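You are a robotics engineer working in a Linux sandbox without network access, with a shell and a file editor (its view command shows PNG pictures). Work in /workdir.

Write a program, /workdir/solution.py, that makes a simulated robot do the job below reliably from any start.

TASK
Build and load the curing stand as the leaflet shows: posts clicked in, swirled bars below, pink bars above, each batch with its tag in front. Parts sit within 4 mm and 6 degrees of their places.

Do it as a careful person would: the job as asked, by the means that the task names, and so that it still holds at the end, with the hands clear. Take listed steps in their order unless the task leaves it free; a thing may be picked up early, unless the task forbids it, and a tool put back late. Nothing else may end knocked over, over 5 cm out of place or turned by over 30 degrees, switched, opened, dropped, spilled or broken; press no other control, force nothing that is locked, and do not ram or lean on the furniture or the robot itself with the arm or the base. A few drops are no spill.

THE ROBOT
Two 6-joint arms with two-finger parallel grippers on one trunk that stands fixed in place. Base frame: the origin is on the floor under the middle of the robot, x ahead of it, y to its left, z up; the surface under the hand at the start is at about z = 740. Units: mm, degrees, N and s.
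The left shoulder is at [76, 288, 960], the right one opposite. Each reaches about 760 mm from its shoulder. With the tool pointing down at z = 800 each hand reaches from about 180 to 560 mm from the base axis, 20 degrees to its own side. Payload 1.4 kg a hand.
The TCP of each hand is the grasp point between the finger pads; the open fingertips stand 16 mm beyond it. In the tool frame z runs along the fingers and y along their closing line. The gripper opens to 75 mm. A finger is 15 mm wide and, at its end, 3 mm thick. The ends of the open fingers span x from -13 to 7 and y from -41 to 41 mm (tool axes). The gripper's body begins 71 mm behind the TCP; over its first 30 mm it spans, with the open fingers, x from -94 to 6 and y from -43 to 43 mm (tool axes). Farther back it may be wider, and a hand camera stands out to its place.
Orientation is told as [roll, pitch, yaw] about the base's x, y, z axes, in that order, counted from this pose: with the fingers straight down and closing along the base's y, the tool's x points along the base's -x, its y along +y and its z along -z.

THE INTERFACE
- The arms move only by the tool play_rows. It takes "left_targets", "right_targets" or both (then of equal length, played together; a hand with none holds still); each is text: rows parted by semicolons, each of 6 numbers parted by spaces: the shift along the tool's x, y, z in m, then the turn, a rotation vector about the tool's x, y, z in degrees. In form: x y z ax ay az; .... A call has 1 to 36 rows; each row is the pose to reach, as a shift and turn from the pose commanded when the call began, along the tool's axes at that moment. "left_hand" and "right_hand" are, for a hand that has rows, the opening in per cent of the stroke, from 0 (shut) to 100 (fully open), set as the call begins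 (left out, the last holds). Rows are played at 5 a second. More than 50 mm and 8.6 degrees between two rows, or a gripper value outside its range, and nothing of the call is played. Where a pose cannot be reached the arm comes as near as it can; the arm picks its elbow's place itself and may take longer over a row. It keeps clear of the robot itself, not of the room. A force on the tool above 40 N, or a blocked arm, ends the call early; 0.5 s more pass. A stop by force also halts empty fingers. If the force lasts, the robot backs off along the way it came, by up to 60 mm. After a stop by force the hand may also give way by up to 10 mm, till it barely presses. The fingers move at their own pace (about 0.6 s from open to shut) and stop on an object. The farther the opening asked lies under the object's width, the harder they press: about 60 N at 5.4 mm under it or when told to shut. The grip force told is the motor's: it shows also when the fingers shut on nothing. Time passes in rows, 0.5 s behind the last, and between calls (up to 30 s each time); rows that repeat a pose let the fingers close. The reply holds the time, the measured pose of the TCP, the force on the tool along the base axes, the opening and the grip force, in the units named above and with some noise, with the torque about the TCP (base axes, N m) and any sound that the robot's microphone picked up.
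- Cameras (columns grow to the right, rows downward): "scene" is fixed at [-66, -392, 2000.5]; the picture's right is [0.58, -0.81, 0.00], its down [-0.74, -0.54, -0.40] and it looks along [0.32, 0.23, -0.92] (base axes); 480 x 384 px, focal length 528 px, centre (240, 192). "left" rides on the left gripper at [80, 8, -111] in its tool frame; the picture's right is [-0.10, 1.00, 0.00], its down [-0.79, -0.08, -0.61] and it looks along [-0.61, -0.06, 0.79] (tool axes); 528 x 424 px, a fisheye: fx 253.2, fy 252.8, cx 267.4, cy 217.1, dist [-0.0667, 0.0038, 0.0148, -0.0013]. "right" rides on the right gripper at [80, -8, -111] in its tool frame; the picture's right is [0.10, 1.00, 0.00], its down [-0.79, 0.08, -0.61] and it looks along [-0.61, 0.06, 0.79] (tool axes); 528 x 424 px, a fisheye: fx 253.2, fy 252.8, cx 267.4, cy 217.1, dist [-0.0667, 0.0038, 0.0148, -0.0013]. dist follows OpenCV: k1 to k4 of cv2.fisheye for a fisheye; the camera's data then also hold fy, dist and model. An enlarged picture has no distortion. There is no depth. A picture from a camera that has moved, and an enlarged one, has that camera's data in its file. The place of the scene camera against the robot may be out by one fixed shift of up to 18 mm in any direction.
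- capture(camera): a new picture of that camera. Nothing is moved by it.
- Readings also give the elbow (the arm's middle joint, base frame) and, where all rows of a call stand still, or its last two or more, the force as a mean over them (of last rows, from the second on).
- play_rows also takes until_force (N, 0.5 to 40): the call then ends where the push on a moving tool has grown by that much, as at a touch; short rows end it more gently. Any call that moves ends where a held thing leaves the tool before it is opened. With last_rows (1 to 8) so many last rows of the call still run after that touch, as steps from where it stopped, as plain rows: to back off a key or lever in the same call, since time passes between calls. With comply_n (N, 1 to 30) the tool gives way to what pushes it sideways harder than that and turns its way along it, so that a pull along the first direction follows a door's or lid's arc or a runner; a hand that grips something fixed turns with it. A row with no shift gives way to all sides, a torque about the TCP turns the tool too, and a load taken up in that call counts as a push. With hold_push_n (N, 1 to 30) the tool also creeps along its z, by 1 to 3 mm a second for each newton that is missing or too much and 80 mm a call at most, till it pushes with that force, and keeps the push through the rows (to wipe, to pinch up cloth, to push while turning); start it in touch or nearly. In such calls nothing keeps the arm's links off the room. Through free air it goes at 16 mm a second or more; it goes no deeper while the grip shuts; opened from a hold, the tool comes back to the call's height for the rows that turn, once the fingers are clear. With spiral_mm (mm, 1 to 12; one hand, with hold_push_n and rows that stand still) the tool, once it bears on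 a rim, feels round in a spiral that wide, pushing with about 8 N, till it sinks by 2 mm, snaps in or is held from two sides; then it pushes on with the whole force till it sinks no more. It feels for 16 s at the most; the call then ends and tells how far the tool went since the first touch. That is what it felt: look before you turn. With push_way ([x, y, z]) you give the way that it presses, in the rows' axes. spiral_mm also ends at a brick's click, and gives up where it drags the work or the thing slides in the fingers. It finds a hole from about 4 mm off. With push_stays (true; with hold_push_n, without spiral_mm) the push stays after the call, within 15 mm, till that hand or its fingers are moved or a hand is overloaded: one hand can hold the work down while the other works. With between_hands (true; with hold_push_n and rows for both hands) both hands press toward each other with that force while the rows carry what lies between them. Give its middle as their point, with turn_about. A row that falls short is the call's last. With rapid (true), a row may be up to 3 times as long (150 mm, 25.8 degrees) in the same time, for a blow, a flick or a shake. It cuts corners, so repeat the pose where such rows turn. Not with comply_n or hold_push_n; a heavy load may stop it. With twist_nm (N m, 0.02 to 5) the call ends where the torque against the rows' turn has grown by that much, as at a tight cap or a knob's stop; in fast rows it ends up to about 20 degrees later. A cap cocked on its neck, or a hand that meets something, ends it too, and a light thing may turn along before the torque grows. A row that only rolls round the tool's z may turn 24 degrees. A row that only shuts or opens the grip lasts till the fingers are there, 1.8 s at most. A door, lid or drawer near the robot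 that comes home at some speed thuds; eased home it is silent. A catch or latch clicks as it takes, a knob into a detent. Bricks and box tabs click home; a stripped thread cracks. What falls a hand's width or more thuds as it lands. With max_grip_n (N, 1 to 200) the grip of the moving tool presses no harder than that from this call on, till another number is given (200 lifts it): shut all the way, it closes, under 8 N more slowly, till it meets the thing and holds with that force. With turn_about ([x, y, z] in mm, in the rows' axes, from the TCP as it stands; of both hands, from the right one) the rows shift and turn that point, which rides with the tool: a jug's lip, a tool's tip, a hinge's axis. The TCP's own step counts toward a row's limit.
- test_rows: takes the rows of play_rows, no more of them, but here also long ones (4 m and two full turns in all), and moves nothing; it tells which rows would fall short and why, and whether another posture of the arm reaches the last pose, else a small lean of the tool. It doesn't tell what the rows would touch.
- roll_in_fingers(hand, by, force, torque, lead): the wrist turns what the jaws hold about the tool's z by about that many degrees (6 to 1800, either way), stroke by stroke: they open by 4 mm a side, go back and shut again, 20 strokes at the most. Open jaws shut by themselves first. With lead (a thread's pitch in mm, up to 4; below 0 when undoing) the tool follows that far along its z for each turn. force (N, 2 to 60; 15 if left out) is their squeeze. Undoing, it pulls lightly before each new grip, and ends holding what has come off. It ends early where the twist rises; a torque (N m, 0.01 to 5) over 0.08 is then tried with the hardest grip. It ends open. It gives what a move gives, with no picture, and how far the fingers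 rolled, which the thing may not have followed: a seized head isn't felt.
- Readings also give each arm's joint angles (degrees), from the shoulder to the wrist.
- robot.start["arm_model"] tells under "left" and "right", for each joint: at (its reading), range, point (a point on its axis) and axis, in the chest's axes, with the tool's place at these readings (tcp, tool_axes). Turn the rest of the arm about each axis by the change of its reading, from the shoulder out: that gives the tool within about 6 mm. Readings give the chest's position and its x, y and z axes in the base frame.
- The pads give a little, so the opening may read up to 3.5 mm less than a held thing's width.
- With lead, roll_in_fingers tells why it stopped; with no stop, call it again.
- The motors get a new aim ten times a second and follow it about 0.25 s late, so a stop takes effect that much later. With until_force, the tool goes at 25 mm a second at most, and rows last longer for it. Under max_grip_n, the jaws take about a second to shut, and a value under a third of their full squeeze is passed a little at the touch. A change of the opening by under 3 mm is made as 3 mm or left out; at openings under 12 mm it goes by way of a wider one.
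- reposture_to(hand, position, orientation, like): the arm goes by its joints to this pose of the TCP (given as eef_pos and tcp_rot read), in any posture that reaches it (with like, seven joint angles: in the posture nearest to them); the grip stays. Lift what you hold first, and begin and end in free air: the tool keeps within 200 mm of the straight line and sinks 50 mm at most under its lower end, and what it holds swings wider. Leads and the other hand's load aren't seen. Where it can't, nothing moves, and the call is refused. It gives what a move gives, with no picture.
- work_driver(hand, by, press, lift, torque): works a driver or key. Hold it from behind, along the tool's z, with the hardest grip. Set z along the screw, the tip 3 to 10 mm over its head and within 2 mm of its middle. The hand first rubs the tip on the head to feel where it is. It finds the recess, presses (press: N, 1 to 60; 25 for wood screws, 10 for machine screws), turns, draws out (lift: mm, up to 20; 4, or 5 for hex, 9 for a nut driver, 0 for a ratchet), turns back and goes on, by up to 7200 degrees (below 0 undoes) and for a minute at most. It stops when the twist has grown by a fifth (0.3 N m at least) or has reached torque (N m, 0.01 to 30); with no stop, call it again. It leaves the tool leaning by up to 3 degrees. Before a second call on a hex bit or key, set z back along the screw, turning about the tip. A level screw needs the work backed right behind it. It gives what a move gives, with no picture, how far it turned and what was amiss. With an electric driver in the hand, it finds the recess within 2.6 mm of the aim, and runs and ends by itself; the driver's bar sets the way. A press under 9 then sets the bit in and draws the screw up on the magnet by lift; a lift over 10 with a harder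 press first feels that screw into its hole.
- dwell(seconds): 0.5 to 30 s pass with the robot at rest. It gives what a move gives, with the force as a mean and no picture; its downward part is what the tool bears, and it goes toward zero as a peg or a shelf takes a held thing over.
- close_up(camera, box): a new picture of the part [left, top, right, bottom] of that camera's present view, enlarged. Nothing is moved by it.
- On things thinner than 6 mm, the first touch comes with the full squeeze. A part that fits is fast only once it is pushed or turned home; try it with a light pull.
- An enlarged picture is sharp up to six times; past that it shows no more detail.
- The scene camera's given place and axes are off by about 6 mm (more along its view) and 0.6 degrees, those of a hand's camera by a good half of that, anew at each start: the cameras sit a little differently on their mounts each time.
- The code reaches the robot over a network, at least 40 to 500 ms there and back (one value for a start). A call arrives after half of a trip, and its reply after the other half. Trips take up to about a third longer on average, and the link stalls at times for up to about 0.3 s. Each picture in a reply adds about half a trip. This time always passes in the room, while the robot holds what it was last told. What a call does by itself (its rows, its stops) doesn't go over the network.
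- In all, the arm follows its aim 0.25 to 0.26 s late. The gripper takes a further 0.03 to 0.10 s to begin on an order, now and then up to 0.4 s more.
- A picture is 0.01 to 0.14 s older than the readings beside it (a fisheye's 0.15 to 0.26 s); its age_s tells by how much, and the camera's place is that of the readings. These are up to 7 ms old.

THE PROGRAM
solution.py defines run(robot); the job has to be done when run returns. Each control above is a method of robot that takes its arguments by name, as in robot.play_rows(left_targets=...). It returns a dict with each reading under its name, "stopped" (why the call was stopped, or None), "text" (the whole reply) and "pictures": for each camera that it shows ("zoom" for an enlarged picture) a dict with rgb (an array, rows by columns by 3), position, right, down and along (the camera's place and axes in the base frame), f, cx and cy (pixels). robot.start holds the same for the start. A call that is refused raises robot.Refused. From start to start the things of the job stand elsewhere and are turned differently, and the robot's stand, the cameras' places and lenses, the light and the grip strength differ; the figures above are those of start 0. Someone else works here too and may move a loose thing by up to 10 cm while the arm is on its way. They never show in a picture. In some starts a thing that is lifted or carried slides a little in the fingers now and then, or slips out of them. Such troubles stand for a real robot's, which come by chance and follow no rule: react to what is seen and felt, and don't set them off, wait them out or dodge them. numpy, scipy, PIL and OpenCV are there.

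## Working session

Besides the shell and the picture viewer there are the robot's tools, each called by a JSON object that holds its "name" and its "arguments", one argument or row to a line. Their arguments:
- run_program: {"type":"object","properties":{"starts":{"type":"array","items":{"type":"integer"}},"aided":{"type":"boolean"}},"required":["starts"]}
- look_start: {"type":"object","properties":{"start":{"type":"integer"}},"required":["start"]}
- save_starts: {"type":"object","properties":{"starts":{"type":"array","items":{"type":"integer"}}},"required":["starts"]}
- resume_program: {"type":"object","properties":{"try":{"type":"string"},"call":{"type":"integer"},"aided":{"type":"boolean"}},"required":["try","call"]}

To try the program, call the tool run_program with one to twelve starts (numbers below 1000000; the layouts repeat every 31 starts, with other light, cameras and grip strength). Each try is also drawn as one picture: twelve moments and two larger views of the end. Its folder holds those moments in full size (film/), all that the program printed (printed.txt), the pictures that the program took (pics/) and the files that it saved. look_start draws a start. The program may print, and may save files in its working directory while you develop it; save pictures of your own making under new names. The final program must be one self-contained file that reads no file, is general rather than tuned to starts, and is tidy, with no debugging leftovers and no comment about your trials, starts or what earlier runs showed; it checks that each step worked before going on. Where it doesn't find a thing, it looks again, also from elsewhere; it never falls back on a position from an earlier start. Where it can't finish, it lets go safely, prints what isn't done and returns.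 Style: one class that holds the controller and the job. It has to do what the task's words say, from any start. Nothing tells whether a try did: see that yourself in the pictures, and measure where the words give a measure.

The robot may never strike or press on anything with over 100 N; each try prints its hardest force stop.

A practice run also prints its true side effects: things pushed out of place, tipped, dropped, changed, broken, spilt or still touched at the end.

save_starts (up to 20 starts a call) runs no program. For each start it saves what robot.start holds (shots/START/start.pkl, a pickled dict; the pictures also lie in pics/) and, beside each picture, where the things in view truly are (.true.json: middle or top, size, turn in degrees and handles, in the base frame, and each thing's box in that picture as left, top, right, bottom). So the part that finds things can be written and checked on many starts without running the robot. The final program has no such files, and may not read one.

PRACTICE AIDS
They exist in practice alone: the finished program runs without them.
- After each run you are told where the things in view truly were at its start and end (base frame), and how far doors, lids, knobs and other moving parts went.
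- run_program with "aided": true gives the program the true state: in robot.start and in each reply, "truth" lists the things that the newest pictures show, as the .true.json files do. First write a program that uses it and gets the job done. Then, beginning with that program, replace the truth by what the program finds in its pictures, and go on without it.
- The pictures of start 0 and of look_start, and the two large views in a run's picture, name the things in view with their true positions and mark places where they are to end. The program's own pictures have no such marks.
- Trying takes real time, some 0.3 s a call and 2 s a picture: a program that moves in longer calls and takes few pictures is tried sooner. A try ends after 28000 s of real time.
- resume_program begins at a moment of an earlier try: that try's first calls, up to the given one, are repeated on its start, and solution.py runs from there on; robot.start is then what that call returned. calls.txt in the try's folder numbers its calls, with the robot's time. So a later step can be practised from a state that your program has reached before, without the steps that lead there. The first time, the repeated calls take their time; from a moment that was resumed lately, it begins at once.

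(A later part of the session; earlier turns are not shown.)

```bash
cd /workdir && cat parts/c_seeing.py
```

```text
# ---------------------------------------------------------------- the controller and the job

# What the filter holds for an arm: joint offsets, their change with reach and height, a shift of the
# shoulder, a turn of the tool, and a rest that holds only near the latest picture.
ARM_SPREAD = np.r_[0.7, [2.0] * 5, [0.3] * 6, 2, 2, 3, [0.3] * 3, [1.3] * 3, [0.3] * 3]
ARM_STATES = len(ARM_SPREAD)
ASTRAY = np.array([7, 7, 5, 0.5, 0.5, 0.5])             # how far a stretched or hindered arm may be off besides
LYING = np.array([1, 1, 0.003, 0.001, 0.001, 0.2])      # relative freedom of a thing on a level support
MAP_STEP = 2.0
STIFFNESS = np.array([80, 80, 80, 12, 12, 12])          # of the joints, in N m per radian
PULSE_GAIN = 0.6        # a pulse moves a joint by this share of what it asks beyond the friction
LOST_AIM = np.diag(np.array([3, 3, 3, 0.7, 0.7, 0.7]) ** 2)     # doubt about the commanded pose at the start or after a stop
REACHES = (22, 5, 4, 3, 2, 2, 2)        # pixels scanned in the rounds of a fit; the first is a rough search

REST = {hand: pose((300, 420 * SIDE[hand], 970), DOWN) for hand in SIDE}
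# How a part is handled: its width between the fingers, its weight, the grip's height in its frame and force, how far
# the fingers rise to clear it, how deep it sits, how far its underside lies below its origin, the room wanted round the
# fingers, the miss allowed over its seat, how far it may be off when seen anew where it stood and in the fingers,
# how far it draws back toward the shoulder as it lands, the steps in which its seat is sought, and whether its seat is so narrow that it takes enlarged pictures.
BAR_STYLE = Bag(width=28, weight=1.3, height=13, force=30, clear=42, depth=9, foot=BAR[2], room=4,
                slack=np.array([0.9, 0.7, 2.5, 1.5, 1.2, 0.6]), spread=np.array([2.5, 2.5, 0.75, 0.25, 0.25, 2]),
                play=np.array([2, 0.4, 3, 0.4, 2.5, 0.4]), ahead=1.8, stride=(2.0, 1.2), narrow=False)
TAG_STYLE = Bag(width=50, weight=0, height=13, force=15, clear=34, depth=12, foot=TAG[2], room=2.5,
                slack=np.array([0.3, 0.35, 2.5, 1.5, 1.5, 0.5]), spread=np.array([1.5, 1.5, 0.3, 0.3, 2, 1.5]),
                play=np.array([0.03, 0.4, 3, 1.5, 2.5, 0.4]), ahead=0.5, stride=(0.35, 0.5), narrow=True)
FACE_STYLE = Bag(**{**vars(TAG_STYLE), 'width': 3, 'force': 10, 'room': 4})      # a tag held by its faces, not by its edges
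STYLES = {'swirled bar': BAR_STYLE, 'pink bar': BAR_STYLE, 'swirl tag': TAG_STYLE, 'rose tag': TAG_STYLE,
          'post': Bag(width=16, weight=0.15, height=POST_BODY - 18, force=200, clear=60, depth=PEG_DOWN, foot=PEG_DOWN, room=4,
                      slack=np.array([0.6, 0.5, 2.5, 1.5, 1.5, 4]), spread=np.array([1.5, 1.5, 0.2, 0.1, 0.1, 0.01]),
                      play=np.array([0.03, 0.4, 3, 0.3, 0.25, 0.01]), ahead=0, stride=(0.7, 0.9), narrow=True),
          'green shelf': Bag(width=16, weight=2.0, height=14, force=200, clear=30, depth=PEG_UP, foot=0, room=1.5,
                             slack=np.array([0.45, 0.45, 2.5, 0.6, 1.2, 0.2]), spread=None,
                             play=np.array([2, 0.5, 2.5, 1, 2.5, 0.5]), ahead=0, stride=(0.6, 0.8), narrow=False)}
# The share of its outline that has to be borne out for a part to count as seen.
PROOF = {'swirled bar': 0.7, 'pink bar': 0.66, 'swirl tag': 0.7, 'rose tag': 0.66, 'post': 0.55, 'green shelf': 0.66}
PARTS = {'swirled bar': 6, 'swirl tag': 1, 'post': 4, 'green shelf': 1, 'pink bar': 6, 'rose tag': 1}
BATCH = {'left': 'swirled bar', 'right': 'pink bar'}
OPENINGS = np.array([8, 10, 13, 16, 20, 24])            # beyond a part's width
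GRASP_SLACK = np.array([1.0, 1.0, 2.0, 1.5, 1.5, 1.2])
POST_LEAN, POST_SHORT = 15.0, 0.8       # a post lands leaning ahead by this angle, this far short of the hole's middle
SEARCH = np.array([(0, 0), (1, 0), (-1, 0), (2, 0), (-2, 0), (0, 1), (0, -1), (1, -1), (-1, 1), (1, 1), (-1, -1), (0, 0)])
CAGE = 7.0              # an opening within which a tag is free but cannot topple
HOVER = 4.0             # height over a seat's mouth at which a part is lined up


class Trouble(Exception):
    """A step did not work out; missing is the part, if any, that has to be looked for."""

    def __init__(self, message, missing=None):
        super().__init__(message)
        self.missing = missing


class Job:
    def __init__(self, robot):
        self.robot, self.reply = robot, robot.start
        self.aim = {hand: self.reading(hand) for hand in SIDE}
        self.nominal_mount = {hand: inv(self.reading(hand)) @ self.camera_pose(robot.start['pictures'][hand])
                              for hand in SIDE}
        self.mount = dict(self.nominal_mount)
        self.last_look = dict(self.aim)
        self.aim_doubt = {hand: LOST_AIM for hand in SIDE}
        self.stickiness = {hand: np.array([0.2, 0.05, 0, 0, 0, 0.05]) for hand in SIDE}
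        self.parts, self.task = [], Bag(hand='right')
        self.bottom, self.green, self.rack = self.marks = [
            self.new_part(kind) for kind in ('bottom shelf', 'green shelf', 'rack')]
        self.table = Bag(T=None, number=len(self.marks))
        self.cov = np.diag(np.r_[ARM_SPREAD, ARM_SPREAD, np.zeros(6 * len(self.marks) + 6)] ** 2)
        self.state = np.zeros(len(self.cov))
        self.keep_out = [(np.eye(4), np.array([((0, -2000, 0), (2000, 2000, TABLE - 1))]))]

    def new_part(self, kind, T=None):
        """T is the part's pose, grip its pose in the hand that holds it, seat its pose on the base that carries it.

        Its origin is the base and seat that it was taken from; failed lists the grasps that did not work."""
        self.parts.append(Bag(kind=kind, style=STYLES.get(kind), T=T, hand=None, grip=None, base=None, seat=None,
                              origin=None, stripes=None, failed=[], done=False, number=len(self.parts)))
        return self.parts[-1]

    # ------------------------------------------------------------ where the hands truly are

    def reading(self, hand):
        turn = Rotation.from_euler('xyz', self.reply[hand + '_tcp_rot'], degrees=True).as_matrix()
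        return pose(self.reply[hand + '_eef_pos'], turn @ DOWN)

    def angles(self, hand):
        swing, lift, _, elbow, pitch, sway, roll = self.reply[hand + '_joint angles']
        return np.array([-SIDE[hand] * swing, lift, elbow, pitch, SIDE[hand] * (sway - 90), SIDE[hand] * roll])

    def opening(self, hand):
        return self.reply[hand + '_opening']

    @staticmethod
    def camera_pose(picture):
        u, _, vt = np.linalg.svd(np.c_[picture['right'], picture['down'], picture['along']])
        return pose(picture['position'], u @ vt)

    def arm_states(self, hand):
        return np.arange(ARM_STATES) + ARM_STATES * (hand == 'right')

    def mark_states(self, mark):
        return np.arange(6) + 2 * ARM_STATES + 6 * mark.number

    def error_rows(self, hand, read):
        """The matrix that turns the filter's state into the step from a read pose to the true one."""
        J = chain(hand, joints(hand, read))[1]
        reach = (np.hypot(*(read[:2, 3] - shoulder(hand)[:2])) - 400) / 150
        rows = np.zeros((6, len(self.state)))
        rows[:, self.arm_states(hand)] = np.c_[J, J[:, 1:4] * reach, J[:, 1:4] * (read[2, 3] - 900) / 100,
                                               np.eye(6)[:, :3], np.eye(6)[:, 3:] @ read[:3, :3], np.eye(6)]
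        return rows

    def true_pose(self, hand, read=None):
        read = self.reading(hand) if read is None else read
        return nudged(read, self.error_rows(hand, read) @ self.state)

    def read_pose(self, hand, T):
        """What the arm reads when the tool is truly at T."""
        read = T
        for _ in range(3):
            read = nudged(read, offset(self.true_pose(hand, read), T))
        return read

    def doubt(self, mark, spread, afresh=False):
        """Widens the filter's doubt about a landmark's pose; afresh drops all it knew of it."""
        k = self.mark_states(mark)
        if afresh:
            self.cov[k], self.cov[:, k] = 0, 0
        self.cov[k, k] += np.asarray(spread) ** 2

    def pin_table(self):
        """Gives the table the frame of the bottom shelf as it lies now, so that what is learnt later moves both alike."""
        source = np.arange(len(self.state))
        source[self.mark_states(self.table)] = self.mark_states(self.bottom)
        self.table.T, self.cov = self.bottom.T, self.cov[np.ix_(source, source)]

    # ------------------------------------------------------------ seeing

    def view_from(self, hand, picture):
        gains = white_balance(picture['rgb'])
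        return Bag(hand=hand, read=self.reading(hand), tool=self.true_pose(hand), mount=self.mount[hand], gains=gains,
                   opening=self.opening(hand), image=softened(picture['rgb']) * gains, lens=picture)

    def enlarged(self, view, point):
        """The view's surroundings of a point, three times as large."""
        u, v = (int(n) for n in np.clip(pixels_of(view, point), 88, np.array(view.image.shape[1::-1]) - 88))
        picture = self.robot.close_up(camera=view.hand, box=[u - 88, v - 88, u + 88, v + 88])['pictures']['zoom']
        mount = view.mount @ pose(R=(inv(self.camera_pose(view.lens)) @ self.camera_pose(picture))[:3, :3])
        return Bag(**{**vars(view), 'mount': mount, 'image': softened(picture['rgb']) * view.gains, 'lens': picture})

    def capture(self, hand):
        return self.view_from(hand, self.robot.capture(camera=hand)['pictures'][hand])

    def look(self, hand):
        """A registered view; one that shows nothing as expected is taken again once the arm has had time to settle."""
        view = self.capture(hand)
        self.register(view)
        if max(view.support.values(), default=0) < 0.6:
            self.reply = self.robot.dwell(seconds=1)
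            view = self.capture(hand)
            self.register(view)
        return view

    def calibrate(self, views):
        """Finds where a camera sits on its hand from the outline of the fingers."""
        nominal = mount = self.nominal_mount[views[0].hand]
        prior = np.diag(np.array([3, 2, 4, 0.25, 0.25, 0.25]) ** -2.0)
        for reach in (12, 9, 6, 3, 2, 2):
            bare = [Bag(image=view.image, lens=view.lens, tool=np.eye(4), mount=mount) for view in views]
            steps, J = map(np.concatenate, zip(*(self.scan(b, placed(inv(mount), finger_outline(view.opening)), mount, reach)
                                                 for b, view in zip(bare, views))))
            mount = nudged(mount, improvement(steps, -J, prior, offset(nominal, mount))[0])
        self.mount[views[0].hand] = mount
        for view in views:
            view.mount = mount

    def pose_in(self, view, part):
        if part.hand is None:
            return part.T
        return (view.tool if part.hand == view.hand else self.true_pose(part.hand)) @ part.grip

    def clear_sight(self, view, points, own=None, behind=0.0):
        """Which points show in the view, not hidden by the hand or by a part other than own."""
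        eye = (view.tool @ view.mount)[:3, 3]
        clear = in_picture(view, points)
        covers = [(view.tool, hand_boxes(view.opening), 1.5)]
        covers += [(self.pose_in(view, part), BOXES[part.kind], 1.5) for part in self.parts
                   if part is not own and part.T is not None and own is not False]
        for T, boxes, grow in covers:
            back = inv(T)
            clear[clear] = ~crosses(apply(back, points[clear]), apply(back, eye), boxes, grow, behind)
        return clear

    def showing(self, view, part, T):
        """The samples of a part's outline, in its own frame, that the view shows with the part at T."""
        eye = apply(inv(T), (view.tool @ view.mount)[:3, 3])
        rows = outline(part.kind, eye, view.lens.get('model') != 'fisheye')
        if part.stripes is not None:
            rows = np.r_[rows[np.abs(rows[:, 4]) < 0.5], part.stripes]
        if part.kind != 'post':
            rows = rows[~crosses(rows[:, :3], eye, BOXES[part.kind], -0.5)]
        return rows[self.clear_sight(view, apply(T, rows[:, :3]), part, 3.0)]

    def find_foot(self, view, bar):
        """Corrects the grip of a bar that still stands on the table: its near end begins at the outermost edge."""
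        T, (x, _, z) = view.tool @ bar.grip, BAR
        T[2, 3] = TABLE + np.abs(T[2, :3]) @ BAR
        steps, J = self.scan(self.enlarged(view, apply(T, (-x, 0, -z))), line((-x, -10, -z), (-x, 10, -z), (-1, 0, -1), ANY, 1), T, 27)
        peak = peaks(np.median(steps, 0)[None])[0]
        pixels = (np.nonzero(peak >= min(8, peak.max()))[0][-1] - len(peak) // 2) / 2
        shift = pixels / (J[:, :3].mean(0) @ T[:3, 0])
        self.note('foot', T[2, 3] - (view.tool @ bar.grip)[2, 3], shift)
        bar.grip = inv(view.tool) @ T @ pose((shift if abs(shift) < 5 else 0, 0, 0))

    def learn_stripes(self, view, bar):
        """Takes the stripes of a held bar as its outline, in place of the cross edges that they look like."""
        T, (x, _, z), rows = view.tool @ bar.grip, BAR, []
        for y, sense in product((-9, -3, 3, 9), (-1, 1)):
            rows += [line((-x, y, 2 - z), (-x, y, z - 3), (0, 0, sense), BRIGHT, 0.4), line((3 - x, y, z), (x - 3, y, z), (sense, 0, 0), BRIGHT, 0.5)]
        rows = np.vstack(rows)
        rows[:, 3:6] = 0, 1, 0
        steps = self.scan(view, rows, T, 1)[0]
        rows = rows[(steps.argmax(1) == 3) & (steps[:, 3] > 8) & self.clear_sight(view, apply(T, rows[:, :3]), bar)]
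        bar.stripes = rows if len(rows) > 20 else None

    @staticmethod
    def scan(view, rows, T, reach):
        """The colour steps across outline samples placed at T, and their pixels' gradients for a step of T."""
        rows = placed(T, rows)
        steps, gradient = edge_steps(view, rows, reach)
        return steps, lever(rows[:, :3], T[:3, 3], gradient)

    def fit(self, views, part, start, spread, pivot=None):
        """The part's pose by its outline, and the share of that outline which the pictures bear out.

        The spread tells how far it may be from start, along its own axes and turned about its origin or a pivot."""
        root = np.kron(np.eye(2), start[:3, :3]) * spread
        if pivot is not None:
            root[:3, 3:] = np.radians(np.cross(root[3:, 3:].T, start[:3, 3] - pivot)).T
        T, support, cov = start, 0.0, root @ root.T
        for k, reach in enumerate(REACHES):
            if k in (0, 1, 3):
                shown = [(view, rows) for view in views for rows in [self.showing(view, part, T)] if len(rows)]
            if sum(len(rows) for _, rows in shown) < 12:
                return start, 0.0
            steps, J = map(np.concatenate, zip(*(self.scan(view, rows, T, reach) for view, rows in shown)))
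            if k == 0:
                T = nudged(T, consensus(steps, J, cov))
            else:
                T = nudged(T, improvement(steps, J, np.linalg.inv(cov), offset(start, T))[0])
                support = borne_out(steps).mean()
        return T, support

    def top_view(self, view, grid):
        """The view laid onto a grid of points, and where the hand and the picture's rim leave it clear."""
        coarse = grid[::2, ::2]
        clear = self.clear_sight(view, coarse.reshape(-1, 3), False).reshape(coarse.shape[:2]).astype(np.uint8)
        return (cv2.GaussianBlur(sample(view.image, pixels_of(view, grid)), (0, 0), 0.6),
                cv2.erode(clear, None).repeat(2, 0).repeat(2, 1)[:len(grid), :grid.shape[1]])

    def search(self, views, kind, start, span, turns, count=1):
        """The likeliest poses of a level part within span (x, y) of start, by the outline of its top."""
        rows = placed(pose(R=start[:3, :3]), outline(kind, start[2, :3] * 1e5 + 1e-3))
        rows = rows[rows[:, 2] > rows[:, 2].max() - 2]
        wooden = kind in SHELF_OUTLINE or kind == 'rack'
        radius = int(np.linalg.norm(rows[:, :2], axis=1).max() / MAP_STEP) + 5
        xs, ys = (np.arange(-n, n + 1) * MAP_STEP for n in np.array(span) // MAP_STEP + radius)
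        grid = np.stack(np.meshgrid(xs, ys, [rows[:, 2].mean()], indexing='ij'), -1)[:, :, 0] + start[:3, 3]
        edges, seen, tint = 0, 1e-3, np.ones(grid.shape[:2])
        for view in views:
            top, clear = self.top_view(view, grid)
            slope = np.gradient(top, axis=0) + 1j * np.gradient(top, axis=1)
            if wooden:
                step = -slope @ rows[0, 9:12]
            else:
                step = (slope ** 2).mean(2) + 1.5 * (slope[..., 0] - slope[..., 2]) ** 2
                tint = np.minimum(tint, np.where(clear, unlike_table(top), 1))
            weight = clear * unit((view.tool @ view.mount)[:3, 3] - grid)[..., 2] ** 4
            edges, seen = edges + weight * step / (np.abs(step) + (12 if wooden else 30)), seen + weight
        edges, tint = edges / seen, cv2.morphologyEx(tint, cv2.MORPH_CLOSE, np.ones((5, 5)))
        field = cv2.GaussianBlur(np.dstack([edges.real, edges.imag, tint * (seen > 2e-3)]).astype(np.float32), (0, 0), 0.8)
        scores = []
        for turn in turns:
            turned = placed(pose(R=rz(turn)), rows)
            out = unit(turned[:, 6:8])
            way = (out @ [1, 1j]) ** (1 if wooden else 2)
            kernel = np.zeros((2 * radius + 1, 2 * radius + 1, 3), np.float32)
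            for shift, value in ((0, np.c_[way.real, way.imag, 0 * way.real]), (-3, [0, 0, 1.5 * (not wooden)]), (4, [0, 0, -1.5 * (not wooden)])):
                np.add.at(kernel, tuple(np.round((turned[:, :2] + shift * out).T / MAP_STEP).astype(int) + radius), value)
            scores.append(cv2.matchTemplate(field, kernel, cv2.TM_CCORR))
        best, which, poses = np.max(scores, 0), np.argmax(scores, 0), []
        for _ in range(count):
            i, j = np.unravel_index(best.argmax(), best.shape)
            poses.append(nudged(start, np.r_[xs[i + radius], ys[j + radius], 0, 0, 0, turns[which[i, j]]]))
            best[max(i - 4, 0):i + 5, max(j - 4, 0):j + 5] = -np.inf
        return poses

    def register(self, view, guesses=None):
        """Fits the landmarks in a view and updates the filter with them; says which bore the fit out."""
        hand, near = view.hand, self.arm_states(view.hand)[-6:]
        keep = np.exp(-np.linalg.norm(offset(self.last_look[hand], view.read) * [1, 1, 1, 3, 3, 3]) / 120 - 0.03)
        self.last_look[hand] = view.read
        self.state[near] *= keep
        self.cov[near] *= keep
        self.cov[:, near] *= keep
        self.cov[near, near] += (1 - keep ** 2) * ARM_SPREAD[-6:] ** 2
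        marks = [mark for mark in self.marks if mark.T is not None and mark.hand is None]
        for mark in marks:
            self.doubt(mark, (0.05 if mark is self.rack else 0.15) * LYING)
        match = self.agree(view, marks, guesses or {}, 0.3)
        if max(match.support, default=0) < 0.7 and not guesses:
            self.cov[near, near] += ASTRAY ** 2
            wide = self.agree(view, marks, {}, 0.85)
            if wide.marks:
                match = wide
            else:
                self.cov[near, near] -= ASTRAY ** 2
        if not match.marks:
            bars = [part for part in self.parts if part.base is self.table and part.T is not None and 'bar' in part.kind]
            bars.sort(key=lambda bar: -len(self.showing(view, bar, bar.T)))
            match = self.agree(view, bars[:3], {}, 0.55)
        gain = self.cov @ match.rows.T @ np.linalg.inv(match.before)
        expected = self.true_pose(hand, view.read)
        self.state += gain @ match.step
        self.cov -= gain @ (match.before - match.after) @ gain.T
        for mark in self.marks + [self.table]:
            k = self.mark_states(mark)
            if mark.T is not None:
                mark.T, self.state[k] = nudged(mark.T, self.state[k]), 0
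        self.carry_along()
        view.tool = nudged(view.read, offset(view.read, expected) + match.step[:6])
        view.support = {mark.kind: share for mark, share in zip(match.marks, match.support)}

    def carry_along(self):
        for part in self.parts[len(self.marks):]:
            if part.base is not None and part.T is not None:
                part.T = part.base.T @ part.seat

    def agree(self, view, marks, guesses, least):
        """Aligns the view with those of the parts that it bears out; a part that is no landmark counts as roughly known."""
        while True:
            G, noise = self.error_rows(view.hand, view.read), [0.15, 0.15, 0.15, 0.06, 0.06, 0.06]
            for mark in marks:
                if mark.number < len(self.marks):
                    G, noise = np.r_[G, np.eye(len(self.state))[self.mark_states(mark)]], noise + [0.05] * 3 + [0.02] * 3
                else:
                    rows = riding(mark.T[:3, 3] - self.table.T[:3, 3]) @ np.eye(len(self.state))[self.mark_states(self.table)]
                    G, noise = np.r_[G, rows], noise + [2, 2, 0.2, 0.1, 0.1, 1]
            before = G @ self.cov @ G.T + np.diag(np.square(noise))
            step, after, support = self.align(view, marks, guesses, before)
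            if min(support, default=1) >= least:
                return Bag(marks=marks, support=support, rows=G, step=step, before=before, after=after)
            marks = [mark for mark, share in zip(marks, support) if share >= least]

    def align(self, view, marks, guesses, before):
        """The steps of the tool and the landmarks that best explain a view, their covariance and support."""
        expected, prior = self.error_rows(view.hand, view.read) @ self.state, np.linalg.inv(before)
        step = np.concatenate([np.zeros(6)] + [offset(m.T, guesses.get(m.kind, m.T)) for m in marks])
        for k, reach in enumerate((9, 7, 5) + REACHES[1:] if guesses else REACHES):
            view.tool = nudged(view.read, expected + step[:6])
            poses = [nudged(mark.T, step[6 * i + 6:6 * i + 12]) for i, mark in enumerate(marks)]
            if k in (0, 1, 3):
                shown = [self.showing(view, mark, T) for mark, T in zip(marks, poses)]
            used = [i for i, rows in enumerate(shown) if len(rows) >= 25]
            if not used:
                return 0 * step, before, [0.0] * len(marks)
            scans = [self.scan(view, shown[i], poses[i], reach) for i in used]
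            steps, own = map(np.concatenate, zip(*scans))
            owner = np.repeat(used, [len(shown[i]) for i in used])
            arms = np.array([T[:3, 3] - view.tool[:3, 3] for T in poses])[owner]
            J = np.hstack([-own - np.c_[0 * arms, np.radians(np.cross(arms, own[:, :3]))]]
                          + [own * (owner == i)[:, None] for i in range(len(marks))])
            if reach == REACHES[0]:
                step = step + consensus(steps, J, before)
            else:
                change, after = improvement(steps, J, prior, step)
                step = step + change
        return step, after, [borne_out(steps)[owner == i].mean() if i in used else 0.0 for i in range(len(marks))]

    def colours(self, views, T, points):
        """The colours, from all views that show them, of points given in the frame T."""
        points = apply(T, points)
        return np.concatenate([sample(v.image, pixels_of(v, points)[None])[0][self.clear_sight(v, points, False)]
                               for v in views])

    def find_shelves(self, view):
        """Poses for the shelves that a view shows well, told apart by their end blocks."""
        guesses = {}
        ends = [(x, y, SHELF_TOP) for x in range(-24, 25, 8) for y in (-158, -150, 150, 158)]
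        for T in self.search([view], 'green shelf', pose((380, 0, TABLE)), (220, 260), np.arange(-21, 22, 3), 14):
            T, support = self.fit([view], self.green, T, [4, 4, 5, 2, 2, 1.5])
            dots = self.colours([view], T, ends)
            for kind, fits in (('green shelf', dots[:, 1] > dots[:, 0] + 12), ('bottom shelf', dots[:, 0] > dots[:, 2] + 45)):
                if len(dots) < 7 or support < 0.45 or fits.mean() < 0.75:
                    continue
                score = support * len(self.showing(view, self.green, T)) ** 0.5
                if score > guesses.get(kind, (0, None))[0]:
                    guesses[kind] = score, T
        return {kind: T for kind, (_, T) in guesses.items()}

    def adopt(self, view, guesses):
        """Registers a view from guessed poses; a landmark that is new or far from its place starts afresh."""
        for mark in self.marks:
            if mark.kind in guesses:
                T = guesses[mark.kind]
                allowed = 8 + 4 * np.sqrt((lambda G: (G @ self.cov @ G.T).diagonal())(self.error_rows(view.hand, view.read))[:3].sum())
                if mark.T is None or np.linalg.norm(offset(mark.T, T)[:2]) > allowed:
                    mark.T = pose((*T[:2, 3], TABLE + (RACK[2] if mark is self.rack else 0)), rz(heading(T)))
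                    self.doubt(mark, 50 * LYING, afresh=True)
        self.register(view, guesses)

    def find_rack(self, view):
        start = pose((*apply(self.bottom.T, (120, 0, 0))[:2], TABLE + RACK[2]))
        fits = [self.fit([view], self.rack, T, 9 * LYING) for T in self.search([view], 'rack', start, (70, 120), np.arange(-15, 16, 2), 4)]
        T, support = max(fits, key=lambda fit: fit[1])
        return {'rack': T} if support > 0.5 else {}

    def occupied(self, points, but=None):
        """Whether one of the points lies in a known part."""
        return any(inside(points, part.T, BOXES[part.kind]).any() for part in self.parts
                   if part is not but and part.T is not None and part.hand is None)

    def candidates(self, views, kind, start, span, spread):
        """(support, kind, pose) of what is shaped like a bar or a tag near start and is no known part, best first."""
        half, found = BOXES[kind][0, 1], []
        body, top = lattice((8 - half).clip(None, 0), (half - 8).clip(0), 12), lattice((-35, -9, 30), (35, 9, 30), 6)

        def looks_like(T):
            """Each view has a vote, since glare may bleach a bar's top in one of them."""
            votes = [soap_kind(self.colours([view], T, top)) for view in views] if 'bar' in kind else [kind]
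            return max(filter(None, votes), key=votes.count, default=None)

        for T in self.search(views, kind, start, span, np.arange(-90, 90, 6), 100):
            if not self.occupied(apply(T, body)) and looks_like(T):
                T, support = self.fit(views, Bag(kind=looks_like(T), stripes=None), T, spread)
                if support > PROOF.get(looks_like(T), 1) + 0.08:
                    found.append((support, looks_like(T), T))
        return sorted(found, key=lambda item: -item[0])
```

```bash
cd /workdir && cat parts/d_moving.py parts/e_job.py
```

```text
    # ------------------------------------------------------------ moving

    def note(self, *words):
        pass

    def play(self, hand, aims, opening=None, **options):
        """Commands the tool through the poses, one to a row; False where the robot stopped on the way.

        Poses that would graze the trunk are shifted ahead, the farther the more often the robot has balked at them."""
        skin_points = hand_points(round(max(self.opening(hand), opening or 0)))
        if opening is not None:
            options[hand + '_hand'] = float(np.clip(opening / 0.75, 0, 100))
        aims, berth = list(aims), 1.0
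        for _ in range(len(aims) // 12 + 6):
            path = [self.aim[hand]]
            while aims and len(path) <= 36:
                step = offset(path[-1], aims[0])
                share = 1 / (int(max(np.linalg.norm(step[:3]) / 38, np.linalg.norm(step[3:]) / 8.3)) + 1)
                aim = aims.pop(0) if share == 1 else nudged(path[-1], share * step)
                path.append(pose((intrusion(apply(aim, skin_points), berth), 0, 0)) @ aim)
            rows = [offset(np.eye(4), inv(path[0]) @ aim) * [1e-3, 1e-3, 1e-3, 1, 1, 1] for aim in path[1:]]
            options[hand + '_targets'] = ';'.join(' '.join('%.5f' % v for v in row) for row in rows)
            self.reply = self.robot.play_rows(**options)
            short = re.search(r'out of reach.*?row (\d+)', self.reply['text'])
            way = np.linalg.norm(offset(path[0], path[-1]) * [1, 1, 1, 3, 3, 3])
            self.aim[hand], self.aim_doubt[hand] = path[-1], self.aim_doubt[hand] + LOST_AIM * (0.002 + way / 4000)
            if short or self.reply['stopped']:
                self.aim[hand], self.aim_doubt[hand] = self.reading(hand), 4 * LOST_AIM
            if 'heard' in self.reply['text'] or self.reply['stopped']:
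                self.note('STOP', self.reply['stopped'], [l for l in self.reply['text'].split('\n') if 'heard' in l], self.opening(hand))
            self.check_hold(hand)
            if self.reply['stopped']:
                return False
            if short:
                self.note('SHORT', len(path) - 1, [l[55:] for l in self.reply['text'].split('\n') if 'out of reach' in l])
                self.renew_aim(hand)
                aims, berth = path[int(short[1]) + 2:] + aims, min(berth + 1.5, 4)
            if not aims:
                break
        return True

    def renew_aim(self, hand):
        """Commands the pose that the arm has, so that the commanded pose is known again after a row has fallen short."""
        with suppress(self.robot.Refused):
            r = self.robot.reposture_to(hand=hand, position=self.reply[hand + '_eef_pos'], orientation=self.reply[hand + '_tcp_rot'],
                                    like=self.reply[hand + '_joint angles'])
            self.note('renew', np.subtract(r[hand + '_eef_pos'], self.reply[hand + '_eef_pos']), r['stopped'])
            self.aim_doubt[hand] = LOST_AIM / 4

    def check_hold(self, hand):
        part = self.held(hand)
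        if part and (self.opening(hand) < 0.5 * part.style.width or 'left the tool' in (self.reply['stopped'] or '')):
            part.T, part.hand = self.true_pose(hand) @ part.grip, None
            raise Trouble('the %s slipped out' % part.kind, part)

    def posture(self, hand, T, least_bend=0.0):
        return joints(hand, self.read_pose(hand, T), least_bend)

    def aim_for(self, hand, q, lead=0.0, push=(0, 0, 0)):
        """The command, led by some degrees, under which the arm rests at q and pushes so with the foot of its load."""
        part, (T, J), torque = self.held(hand), chain(hand, q), 0
        if part:
            style = part.style
            arm = T[:3, :3] @ apply(part.grip, (0, 0, -style.foot))
            torque = (np.degrees(J[:3].T) @ np.add(push, (0, 0, style.weight)) + J[3:].T @ np.cross(arm, push)) / 1000
        return chain(hand, q + lead + np.degrees(torque / STIFFNESS))[0]

    def correct_aim(self, hand, lack, scatter):
        """Learns where the commanded pose truly is from the degrees by which joints fell short of their places."""
        H, P = np.linalg.inv(chain(hand, self.angles(hand))[1]), self.aim_doubt[hand]
        gain = P @ H.T @ np.linalg.inv(H @ P @ H.T + np.diag(scatter ** 2))
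        change = gain @ lack
        change /= max(np.abs(change / np.sqrt(P.diagonal())).max() / 2.5, 1)
        self.aim[hand], self.aim_doubt[hand] = nudged(self.aim[hand], -change), P - gain @ H @ P

    def glide(self, hand, targets, pace=35.0, opening=None, by_joints=False, push=(0, 0, 0)):
        """Moves the tool through true poses, on straight lines or by its joints, leading each by its friction.

        The joints turn slowly on short ways, which lead close to things, since they do not all lag alike."""
        corners = [self.reading(hand)] + [self.read_pose(hand, T) for T in targets]
        mark, sense, aims = joints(hand, corners[0]), np.zeros(6), []
        for A, B in zip(corners, corners[1:]):
            step, a, b = offset(A, B), joints(hand, A), joints(hand, B)
            rate = 1.3 if not by_joints else 7 if np.linalg.norm(step[:2]) > 60 else 3.5
            n = int(1.5 * max(np.linalg.norm(step[:3]) / pace, np.linalg.norm(step[3:]) / 6, np.abs(b - a).max() / rate)) + 2
            for u in np.minimum(np.arange(1, n + 2) / n, 1):
                u = u * u * (3 - 2 * u)
                q = a + u * (b - a) if by_joints else joints(hand, nudged(A, step * u))
                moved = np.abs(q - mark) > 0.06
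                sense, mark = np.where(moved, np.sign(q - mark), sense), np.where(moved, q, mark)
                aims.append(self.aim_for(hand, q, sense * friction(q), push))
        arrived = self.play(hand, aims, opening)
        self.note('glide', hand, offset(corners[-1], self.reading(hand)), 'q', q, q - self.angles(hand), sense)
        if arrived and by_joints and 'out of reach' not in self.reply['text']:
            self.correct_aim(hand, q - self.angles(hand), np.where(sense, 0.2, 0.8))
        return arrived

    def misses(self, hand, goal, tip, swing):
        """The miss of a point of the tool from its place in the read pose goal, and the joints' effect on it.

        With swing the sideways miss is taken from the arc that the shoulder alone would describe."""
        now, J = self.reading(hand), chain(hand, self.angles(hand))[1]
        rows = riding(now[:3, :3] @ tip)
        arc = rows[:3] @ J[:, 1]
        rows[:2] -= swing * np.outer(arc[:2] / arc[2], rows[2])
        return rows @ offset(now, goal), rows @ J

    def pulse(self, hand, step):
        """Turns the joints by a small step with a short pulse, after which friction holds them."""
        q = self.angles(hand)
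        pulse = np.sign(step) * (friction(q) + self.stickiness[hand]) + step / PULSE_GAIN
        if not self.play(hand, [self.aim_for(hand, q, pulse)] * 2 + [self.aim_for(hand, q + step)]):
            return False
        lack = (q + step - self.angles(hand)) / PULSE_GAIN
        self.pulsed(hand, q, step, pulse)
        self.correct_aim(hand, lack, np.where(step, 0.3 + 0.5 * np.abs(step), 1.5))
        self.stickiness[hand] = np.clip(self.stickiness[hand] + 0.25 * np.clip(lack * np.sign(step), -0.4, 0.4), -0.4, 0.6)
        return True

    def shoulder_turn(self, hand, q, height):
        """The step of the joints that lifts the tool by the shoulder alone."""
        return np.eye(6)[1] * height / chain(hand, q)[1][2, 1]

    def trim(self, hand, T, slack, tip=PAD, swing=False, pulses=20):
        """Pulses the joints until the tool is at a true pose.

        All joints make the rough steps; the light ones of the wrist make the fine ones."""
        goal, trace = self.read_pose(hand, T), []
        for _ in range(pulses):
            miss, J = self.misses(hand, goal, tip, swing)
            share = np.abs(miss) / slack
            trace.append('%.1f%s' % (share.max(), 'xyzrpw'[share.argmax()]))
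            if share.max() < 1:
                break
            if share[2:5].max() > 1 or np.abs(miss[:2]).max() > 2.2:
                J = J / [[1.5], [1.5], [2], [0.5], [0.5], [0.5]]
                step = np.linalg.solve(J.T @ J + 0.3 * np.eye(6), J.T @ (miss / [1.5, 1.5, 2, 0.5, 0.5, 0.5]))
                step[np.abs(step) < 0.15] = 0
                trace[-1] += '*'
            else:
                step = np.r_[0, 0, 0, np.linalg.solve(J[[0, 1, 5], 3:], (miss * (share > 0.6))[[0, 1, 5]])]
                step[np.abs(step) < 0.3 * np.abs(step).max()] = 0
            if not self.pulse(hand, step / max(np.abs(step).max() / 1.5, 1)):
                break
        self.note('trim', hand, ' '.join(trace), offset(goal, self.reading(hand)), 'st', self.stickiness[hand])

    def pulsed(self, *a):
        pass

    def swung(self, hand, T, height):
        """The true pose that lies so much higher than T by a turn of the shoulder alone."""
        q = self.posture(hand, T)
        return self.true_pose(hand, chain(hand, q + self.shoulder_turn(hand, q, height))[0])

    def swing(self, hand, height):
        """Raises or lowers the tool by the shoulder alone: friction holds the other joints, so the way is exact."""
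        q = self.angles(hand)
        turn = self.shoulder_turn(hand, q, height)
        lead = np.sign(turn) * friction(q)
        return self.play(hand, [self.aim_for(hand, q, lead + u * turn) for u in (0.3, 0.55, 0.75, 0.9, 1, 1)])

    def press(self, hand, q, forces):
        """Pushes straight down from the posture q with one force after the other."""
        return self.play(hand, [self.aim_for(hand, q, push=(0, 0, -force)) for force in forces])

    def set_fingers(self, hand, opening, force=None):
        options = {} if force is None else {'max_grip_n': force}
        self.play(hand, [self.aim[hand]] * (2 if opening else 6), opening, **options)

    # ------------------------------------------------------------ finding a way

    def reaches(self, hand, T, margin=6.0):
        return joint_margin(self.posture(hand, T)) >= margin

    def obstacles(self, but=None):
        return solids([(part.T, HULLS[part.kind]) for part in self.parts
                       if part.T is not None and part.hand is None and part is not but] + self.keep_out)

    def clearance(self, hand, T, carried, obstacles, berth=0.0):
        """How far points carried by the tool at T stay from the obstacles, and from a berth round the robot."""
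        points = apply(T, carried)
        room = gap(points, obstacles)
        return min(room, gap(apply(self.read_pose(hand, T), carried), ROBOT) - berth) if points[:, 0].min() < 210 else room

    def route(self, hand, start, goal, carried, obstacles):
        """The corners of a clear and low way by the joints from start to goal; None if there is none.

        It passes higher than a bar stands and keeps 14 mm from everything, except near its ends."""
        ends = [(T[:3, 3], min(self.clearance(hand, T, carried, obstacles) - 2.5, 1.5)) for T in (start, goal)]

        def tool_at(q):
            return self.true_pose(hand, chain(hand, q)[0])

        def passable(a, b):
            step = offset(tool_at(a), tool_at(b))
            n = int(max(np.linalg.norm(step[:3]) / 10, np.linalg.norm(step[3:]) / 4)) + 1
            for k in sorted(range(1, n + 1), key=lambda k: k % 4):
                T = tool_at(a + (b - a) * k / n)
                needed = min(14, *(least + 0.2 * np.linalg.norm(T[:2, 3] - p[:2]) for p, least in ends))
                if self.clearance(hand, T, carried, obstacles) < needed:
                    return False
            return True

        def lifts(T, height):
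            """Postures over T at a height: straight up, or leaning or drawn aside, as far as the arm reaches.

            The shoulder had best turn plainly one way on the descent, or its friction is not foreseen."""
            outward, low = unit((T[:3, 3] - shoulder(hand)) * [1, 1, 0]), self.posture(hand, T)
            ahead, lean = np.eye(6)[0], np.r_[0, 0, 0, np.cross(outward, [0, 0, 1])]
            for step in (0 * lean, 15 * lean, 30 * ahead, -30 * ahead, 30 * lean, 15 * lean - 40 * ahead, 70 * ahead):
                q = self.posture(hand, nudged(raised(T, max(height - T[2, 3], 0)), step), 24).clip(JOINT_LOW, JOINT_HIGH)
                plain = np.r_[q[0], low[1] - 4, q[2:]]
                if height > T[2, 3] + 20 and abs(low[1] - q[1]) < 4 and passable(low, plain):
                    yield plain
                if passable(low, q):
                    yield q

        heights = [start[2, 3], goal[2, 3]]
        if np.linalg.norm(offset(start, goal)[:2]) > 40:
            heights += [TABLE + 2 * BAR[2] + 10 - (carried @ T[2, :3]).min() for T in (start, goal)]
        for height in np.arange(min(max(heights), 1000), 1030, 20):
            ups = list(islice(lifts(start, height), 3))
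            for down in islice(lifts(goal, height), 3 if ups else 0):
                for up in ups:
                    if passable(up, down):
                        corners = [start, tool_at(up), tool_at(down), goal]
                        return [B for A, B in zip(corners, corners[1:]) if np.abs(offset(A, B)).max() > 1] or [goal]
        return None

    def held(self, hand):
        return next((part for part in self.parts if part.hand == hand), None)

    @staticmethod
    def loaded_hand(part, grip):
        """Points on the skin of the hand and of the part that it holds."""
        return np.vstack([hand_points(part.style.width)] + [apply(grip, skin(low, high, 14)) for low, high in BOXES[part.kind]])

    def travel(self, hand, goal, opening=None):
        """Takes the tool, with what it holds, round everything to a true pose."""
        other = 'left' if hand == 'right' else 'right'
        if np.linalg.norm(self.true_pose(other)[:3, 3] - REST[other][:3, 3]) > 40 and goal is not REST[hand]:
            self.travel(other, REST[other])
        if opening and opening < self.opening(hand) - 3:
            self.set_fingers(hand, opening)
        part = self.held(hand)
        carried = self.loaded_hand(part, part.grip) if part else hand_points(opening or round(self.opening(hand)))
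        corners = self.route(hand, self.true_pose(hand), goal, carried, self.obstacles())
        if corners is None:
            raise Trouble('the %s hand finds no clear way' % hand)
        if not self.glide(hand, corners, 30 if part else 40, opening, by_joints=True):
            raise Trouble('the %s hand was stopped: %s' % (hand, self.reply['stopped']))
    # ------------------------------------------------------------ finding the parts

    def look_from(self, hand, place, yaw=0.0, tilt=0.0, opening=None):
        """A view from a place, or from the nearest one toward the resting place that the arm reaches."""
        T = pose(place, tool_turn(yaw, tilt))
        for _ in range(40):
            if self.reaches(hand, T, 8):
                break
            T = nudged(T, np.r_[8 * unit((REST[hand][:3, 3] - T[:3, 3]) * [1, 1, 0]), 0, 0, 0])
        self.travel(hand, T, opening)
        return self.capture(hand)

    def survey_shelves(self, hand):
        first = self.view_from(hand, self.robot.start['pictures'][hand])
        first.opening = self.robot.start[hand + '_opening']
        middle = 0.0 if self.bottom.T is None else self.bottom.T[1, 3]
        for x, y in ((340, 50), (320, -70), (320, 160), (400, 50), (270, 50)):
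            view = self.look_from(hand, (x, middle + y * SIDE[hand], 985), opening=75)
            self.calibrate([first, view])
            self.adopt(view, self.find_shelves(view))
            if view.support.get('bottom shelf', 0) > 0.7 and self.green.T is not None:
                return
        raise Trouble('the shelves were not found')

    def survey_rack(self, hand):
        for x, y in ((45, 70), (20, 0), (60, 130)):
            view = self.look_from(hand, (*apply(self.bottom.T, (x, y * SIDE[hand], 0))[:2], 915), tilt=22)
            self.register(view)
            if self.rack.T is None and (guess := self.find_rack(view)):
                self.adopt(view, guess)
            if self.rack.T is not None:
                return view
        raise Trouble('the rack was not found')

    def survey_bars(self, kind, hand):
        """Looks along the table on the hand's side, and further afield while bars are missing."""
        bars, views = [part for part in self.parts if part.kind == kind and not part.done], []
        for bar in bars:
            bar.T = bar.stripes = None
        for y, xs in ((215, (70, -60, -180)), (310, (-150, -30, 70)), (120, (100, -30, -160))):
            for x in xs:
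                place = self.bottom.T[:2, 3] + (x, y * SIDE[hand])
                views.append(self.look_from(hand, (*place, 915 if y > 200 else 960), -80 * SIDE[hand], opening=75))
                self.register(views[-1])
            start = pose((410, self.bottom.T[1, 3] + (y + 35) * SIDE[hand], TABLE + BAR[2]))
            for support, seen, T in self.candidates(views, kind, start, (270, 150), 2.5 * LYING * [1, 1, 1, 1, 1, 5]):
                if bars and seen == kind and not self.occupied(apply(T, lattice(3 - BAR, BAR - 3, 12))):
                    self.note('bar', kind, support, T[:2, 3], heading(T))
                    self.set_at(bars.pop(), self.table, T)
            if not bars:
                return
        raise Trouble('a %s was not found' % kind, bars[0])

    def views_round(self, hand, place, distance):
        """Views toward a place and round it, from farther off or leaning where there is no room or reach above it."""
        bearing = np.degrees(np.arctan2(*(place - shoulder(hand))[1::-1]))
        for x, y, turn in ((0, 0, 0), (0, 70, -45), (0, -70, 45), (70, 0, 0), (-70, 0, 0)):
            tools = (pose(place + (x, y, 0), tool_turn(bearing + turn, tilt)) @ pose((0, 0, -distance - more))
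                     for more, tilt in product((0, 40, 80), (0, -10, 10, -20, 20, 30, 40, 50)))
            tool = next((T for T in tools if self.reaches(hand, T) and self.clearance(hand, T, hand_points(75), self.obstacles()) > 18), None)
            if tool is not None:
                self.travel(hand, tool, None if self.held(hand) else 75)
                yield self.look(hand)

    def refind_mark(self, mark, hand):
        """Looks for a shelf or the rack that has been moved or has fallen."""
        others = [other.T[:3, 3] for other in self.marks if other is not mark]
        levels = [TABLE + (RACK[2] if mark is self.rack else 0)]
        if mark is self.green and mark.T[2, 3] > TABLE + POST_BODY:
            levels.append(TABLE + SHELF_TOP + POST_BODY)
        for view in self.views_round(hand, mark.T[:3, 3], 235):
            if view.support.get(mark.kind, 0) < 0.75:
                trials = [T for z in levels for T in self.search([view], mark.kind, pose((*mark.T[:2, 3], z), rz(heading(mark.T))),
                                                                 (200, 140), np.arange(-45, 46, 3), 14)]
                fits = [(*self.fit([view], mark, T, [4, 4, 3, 1.5, 1.5, 1.5]), T[2, 3]) for T in trials
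                        if np.linalg.norm(others - T[:3, 3], axis=1).min() > 70]
                T, support, z = max(fits, key=lambda fit: fit[1] * len(self.showing(view, mark, fit[0])) ** 0.5, default=(None, 0, 0))
                self.note('refind', mark.kind, support, None if T is None else offset(mark.T, T))
                if support > 0.5:
                    mark.T = pose((*T[:2, 3], z), rz(heading(T)))
                    self.doubt(mark, 50 * LYING, afresh=True)
                    self.carry_along()
                    self.register(view, {mark.kind: T})
            if view.support.get(mark.kind, 0) >= 0.75:
                return
        raise Trouble('the %s was not found again' % mark.kind)

    def refind_part(self, part, hand):
        """Looks for a part that has been moved or has fallen: where it was, on the table and on the shelves."""
        if part.base is self.rack and len(part.failed) < 2:
            return self.refind_mark(self.rack, hand)
        last, views, foot, loose = part.T, [], part.style.foot, (2.5, 2.5, 4, 6, 4, 2.5)
        home, seat = (part.base, part.seat) if part.base else part.origin
        part.T = part.stripes = None
        grounds = [] if part.kind == 'post' else [(self.table, TABLE + foot, (2.5, 2.5, 0.01, 0.01, 1, 2.5))]
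        if 'bar' in part.kind:
            grounds += [(shelf, shelf.T[2, 3] + 12 + foot, loose) for shelf in (self.bottom, self.green)]
        for view in self.views_round(hand, np.r_[last[:2, 3], TABLE + foot], 160):
            views.append(view)
            if len(views) < 3:
                continue
            found = [(*self.fit(views, part, raised(home.T @ seat, z), loose), home) for z in (0, 6)]
            found += [(T, support - 0.08 * (base is not self.table), base) for base, z, spread in grounds
                      for support, kind, T in self.candidates(views, part.kind, pose((*last[:2, 3], z), rz(heading(last))), (150, 150), spread)
                      if kind == part.kind and (base is self.table or (np.abs(apply(inv(base.T), T[:3, 3])[:2]) < (57, 170)).all())]
            T, support, base = max(found, key=lambda item: item[1], default=(None, 0, None))
            self.note('refound', part.kind, support, None if T is None else offset(last, T))
            if support > PROOF[part.kind] + 0.05:
                return self.set_at(part, base, T)
        if 'bar' not in part.kind:
            raise Trouble('the %s was not found again' % part.kind)
        self.survey_bars(part.kind, 'left' if part.kind == BATCH['left'] else 'right')

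    def of_kind(self, kind):
        return [part for part in self.parts if part.kind == kind and part.T is not None]

    @staticmethod
    def set_in(part, base, seat):
        part.T, part.base, part.seat = base.T @ seat, base, seat

    def set_at(self, part, base, T):
        self.set_in(part, base, inv(base.T) @ T)

    def survey(self):
        rack_views = []
        self.rest()
        for hand in ('left', 'right'):
            self.survey_shelves(hand)
            rack_views.append(self.survey_rack(hand))
            if hand == 'left':
                self.pin_table()
                for y in RACK_POSTS:
                    self.set_in(self.new_part('post'), self.rack, pose((0, y, RACK[2] - 2)))
            for _ in POCKETS:
                self.new_part(BATCH[hand])
            self.survey_bars(BATCH[hand], hand)
        seats = [pose((0, y, 15)) for y in RACK_TAGS]
        face = lattice((-1.5, -20, 0), (-1.5, 20, 16), 4)
        seats.sort(key=lambda seat: np.median(self.colours(rack_views, self.rack.T @ seat, face) @ PINK[:3]))
        for kind, seat in zip(('swirl tag', 'rose tag'), seats):
            self.set_in(self.new_part(kind), self.rack, seat)
        self.fence()

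    def fence(self):
        """Keeps the hands off the leaflet, which leans back behind all the parts, and off the next workplace."""
        foot = max(self.rack.T[0, 3] + 50, *(part.T[0, 3] + 15 for part in self.parts))
        self.keep_out += [(pose((foot, self.bottom.T[1, 3], TABLE), ry(30)), np.array([((0, -300, 40), (60, 300, 330))], float)),
                         (pose(self.bottom.T[:3, 3]), np.array([((-260, -700, 0), (200, -415, 70))], float))]
```

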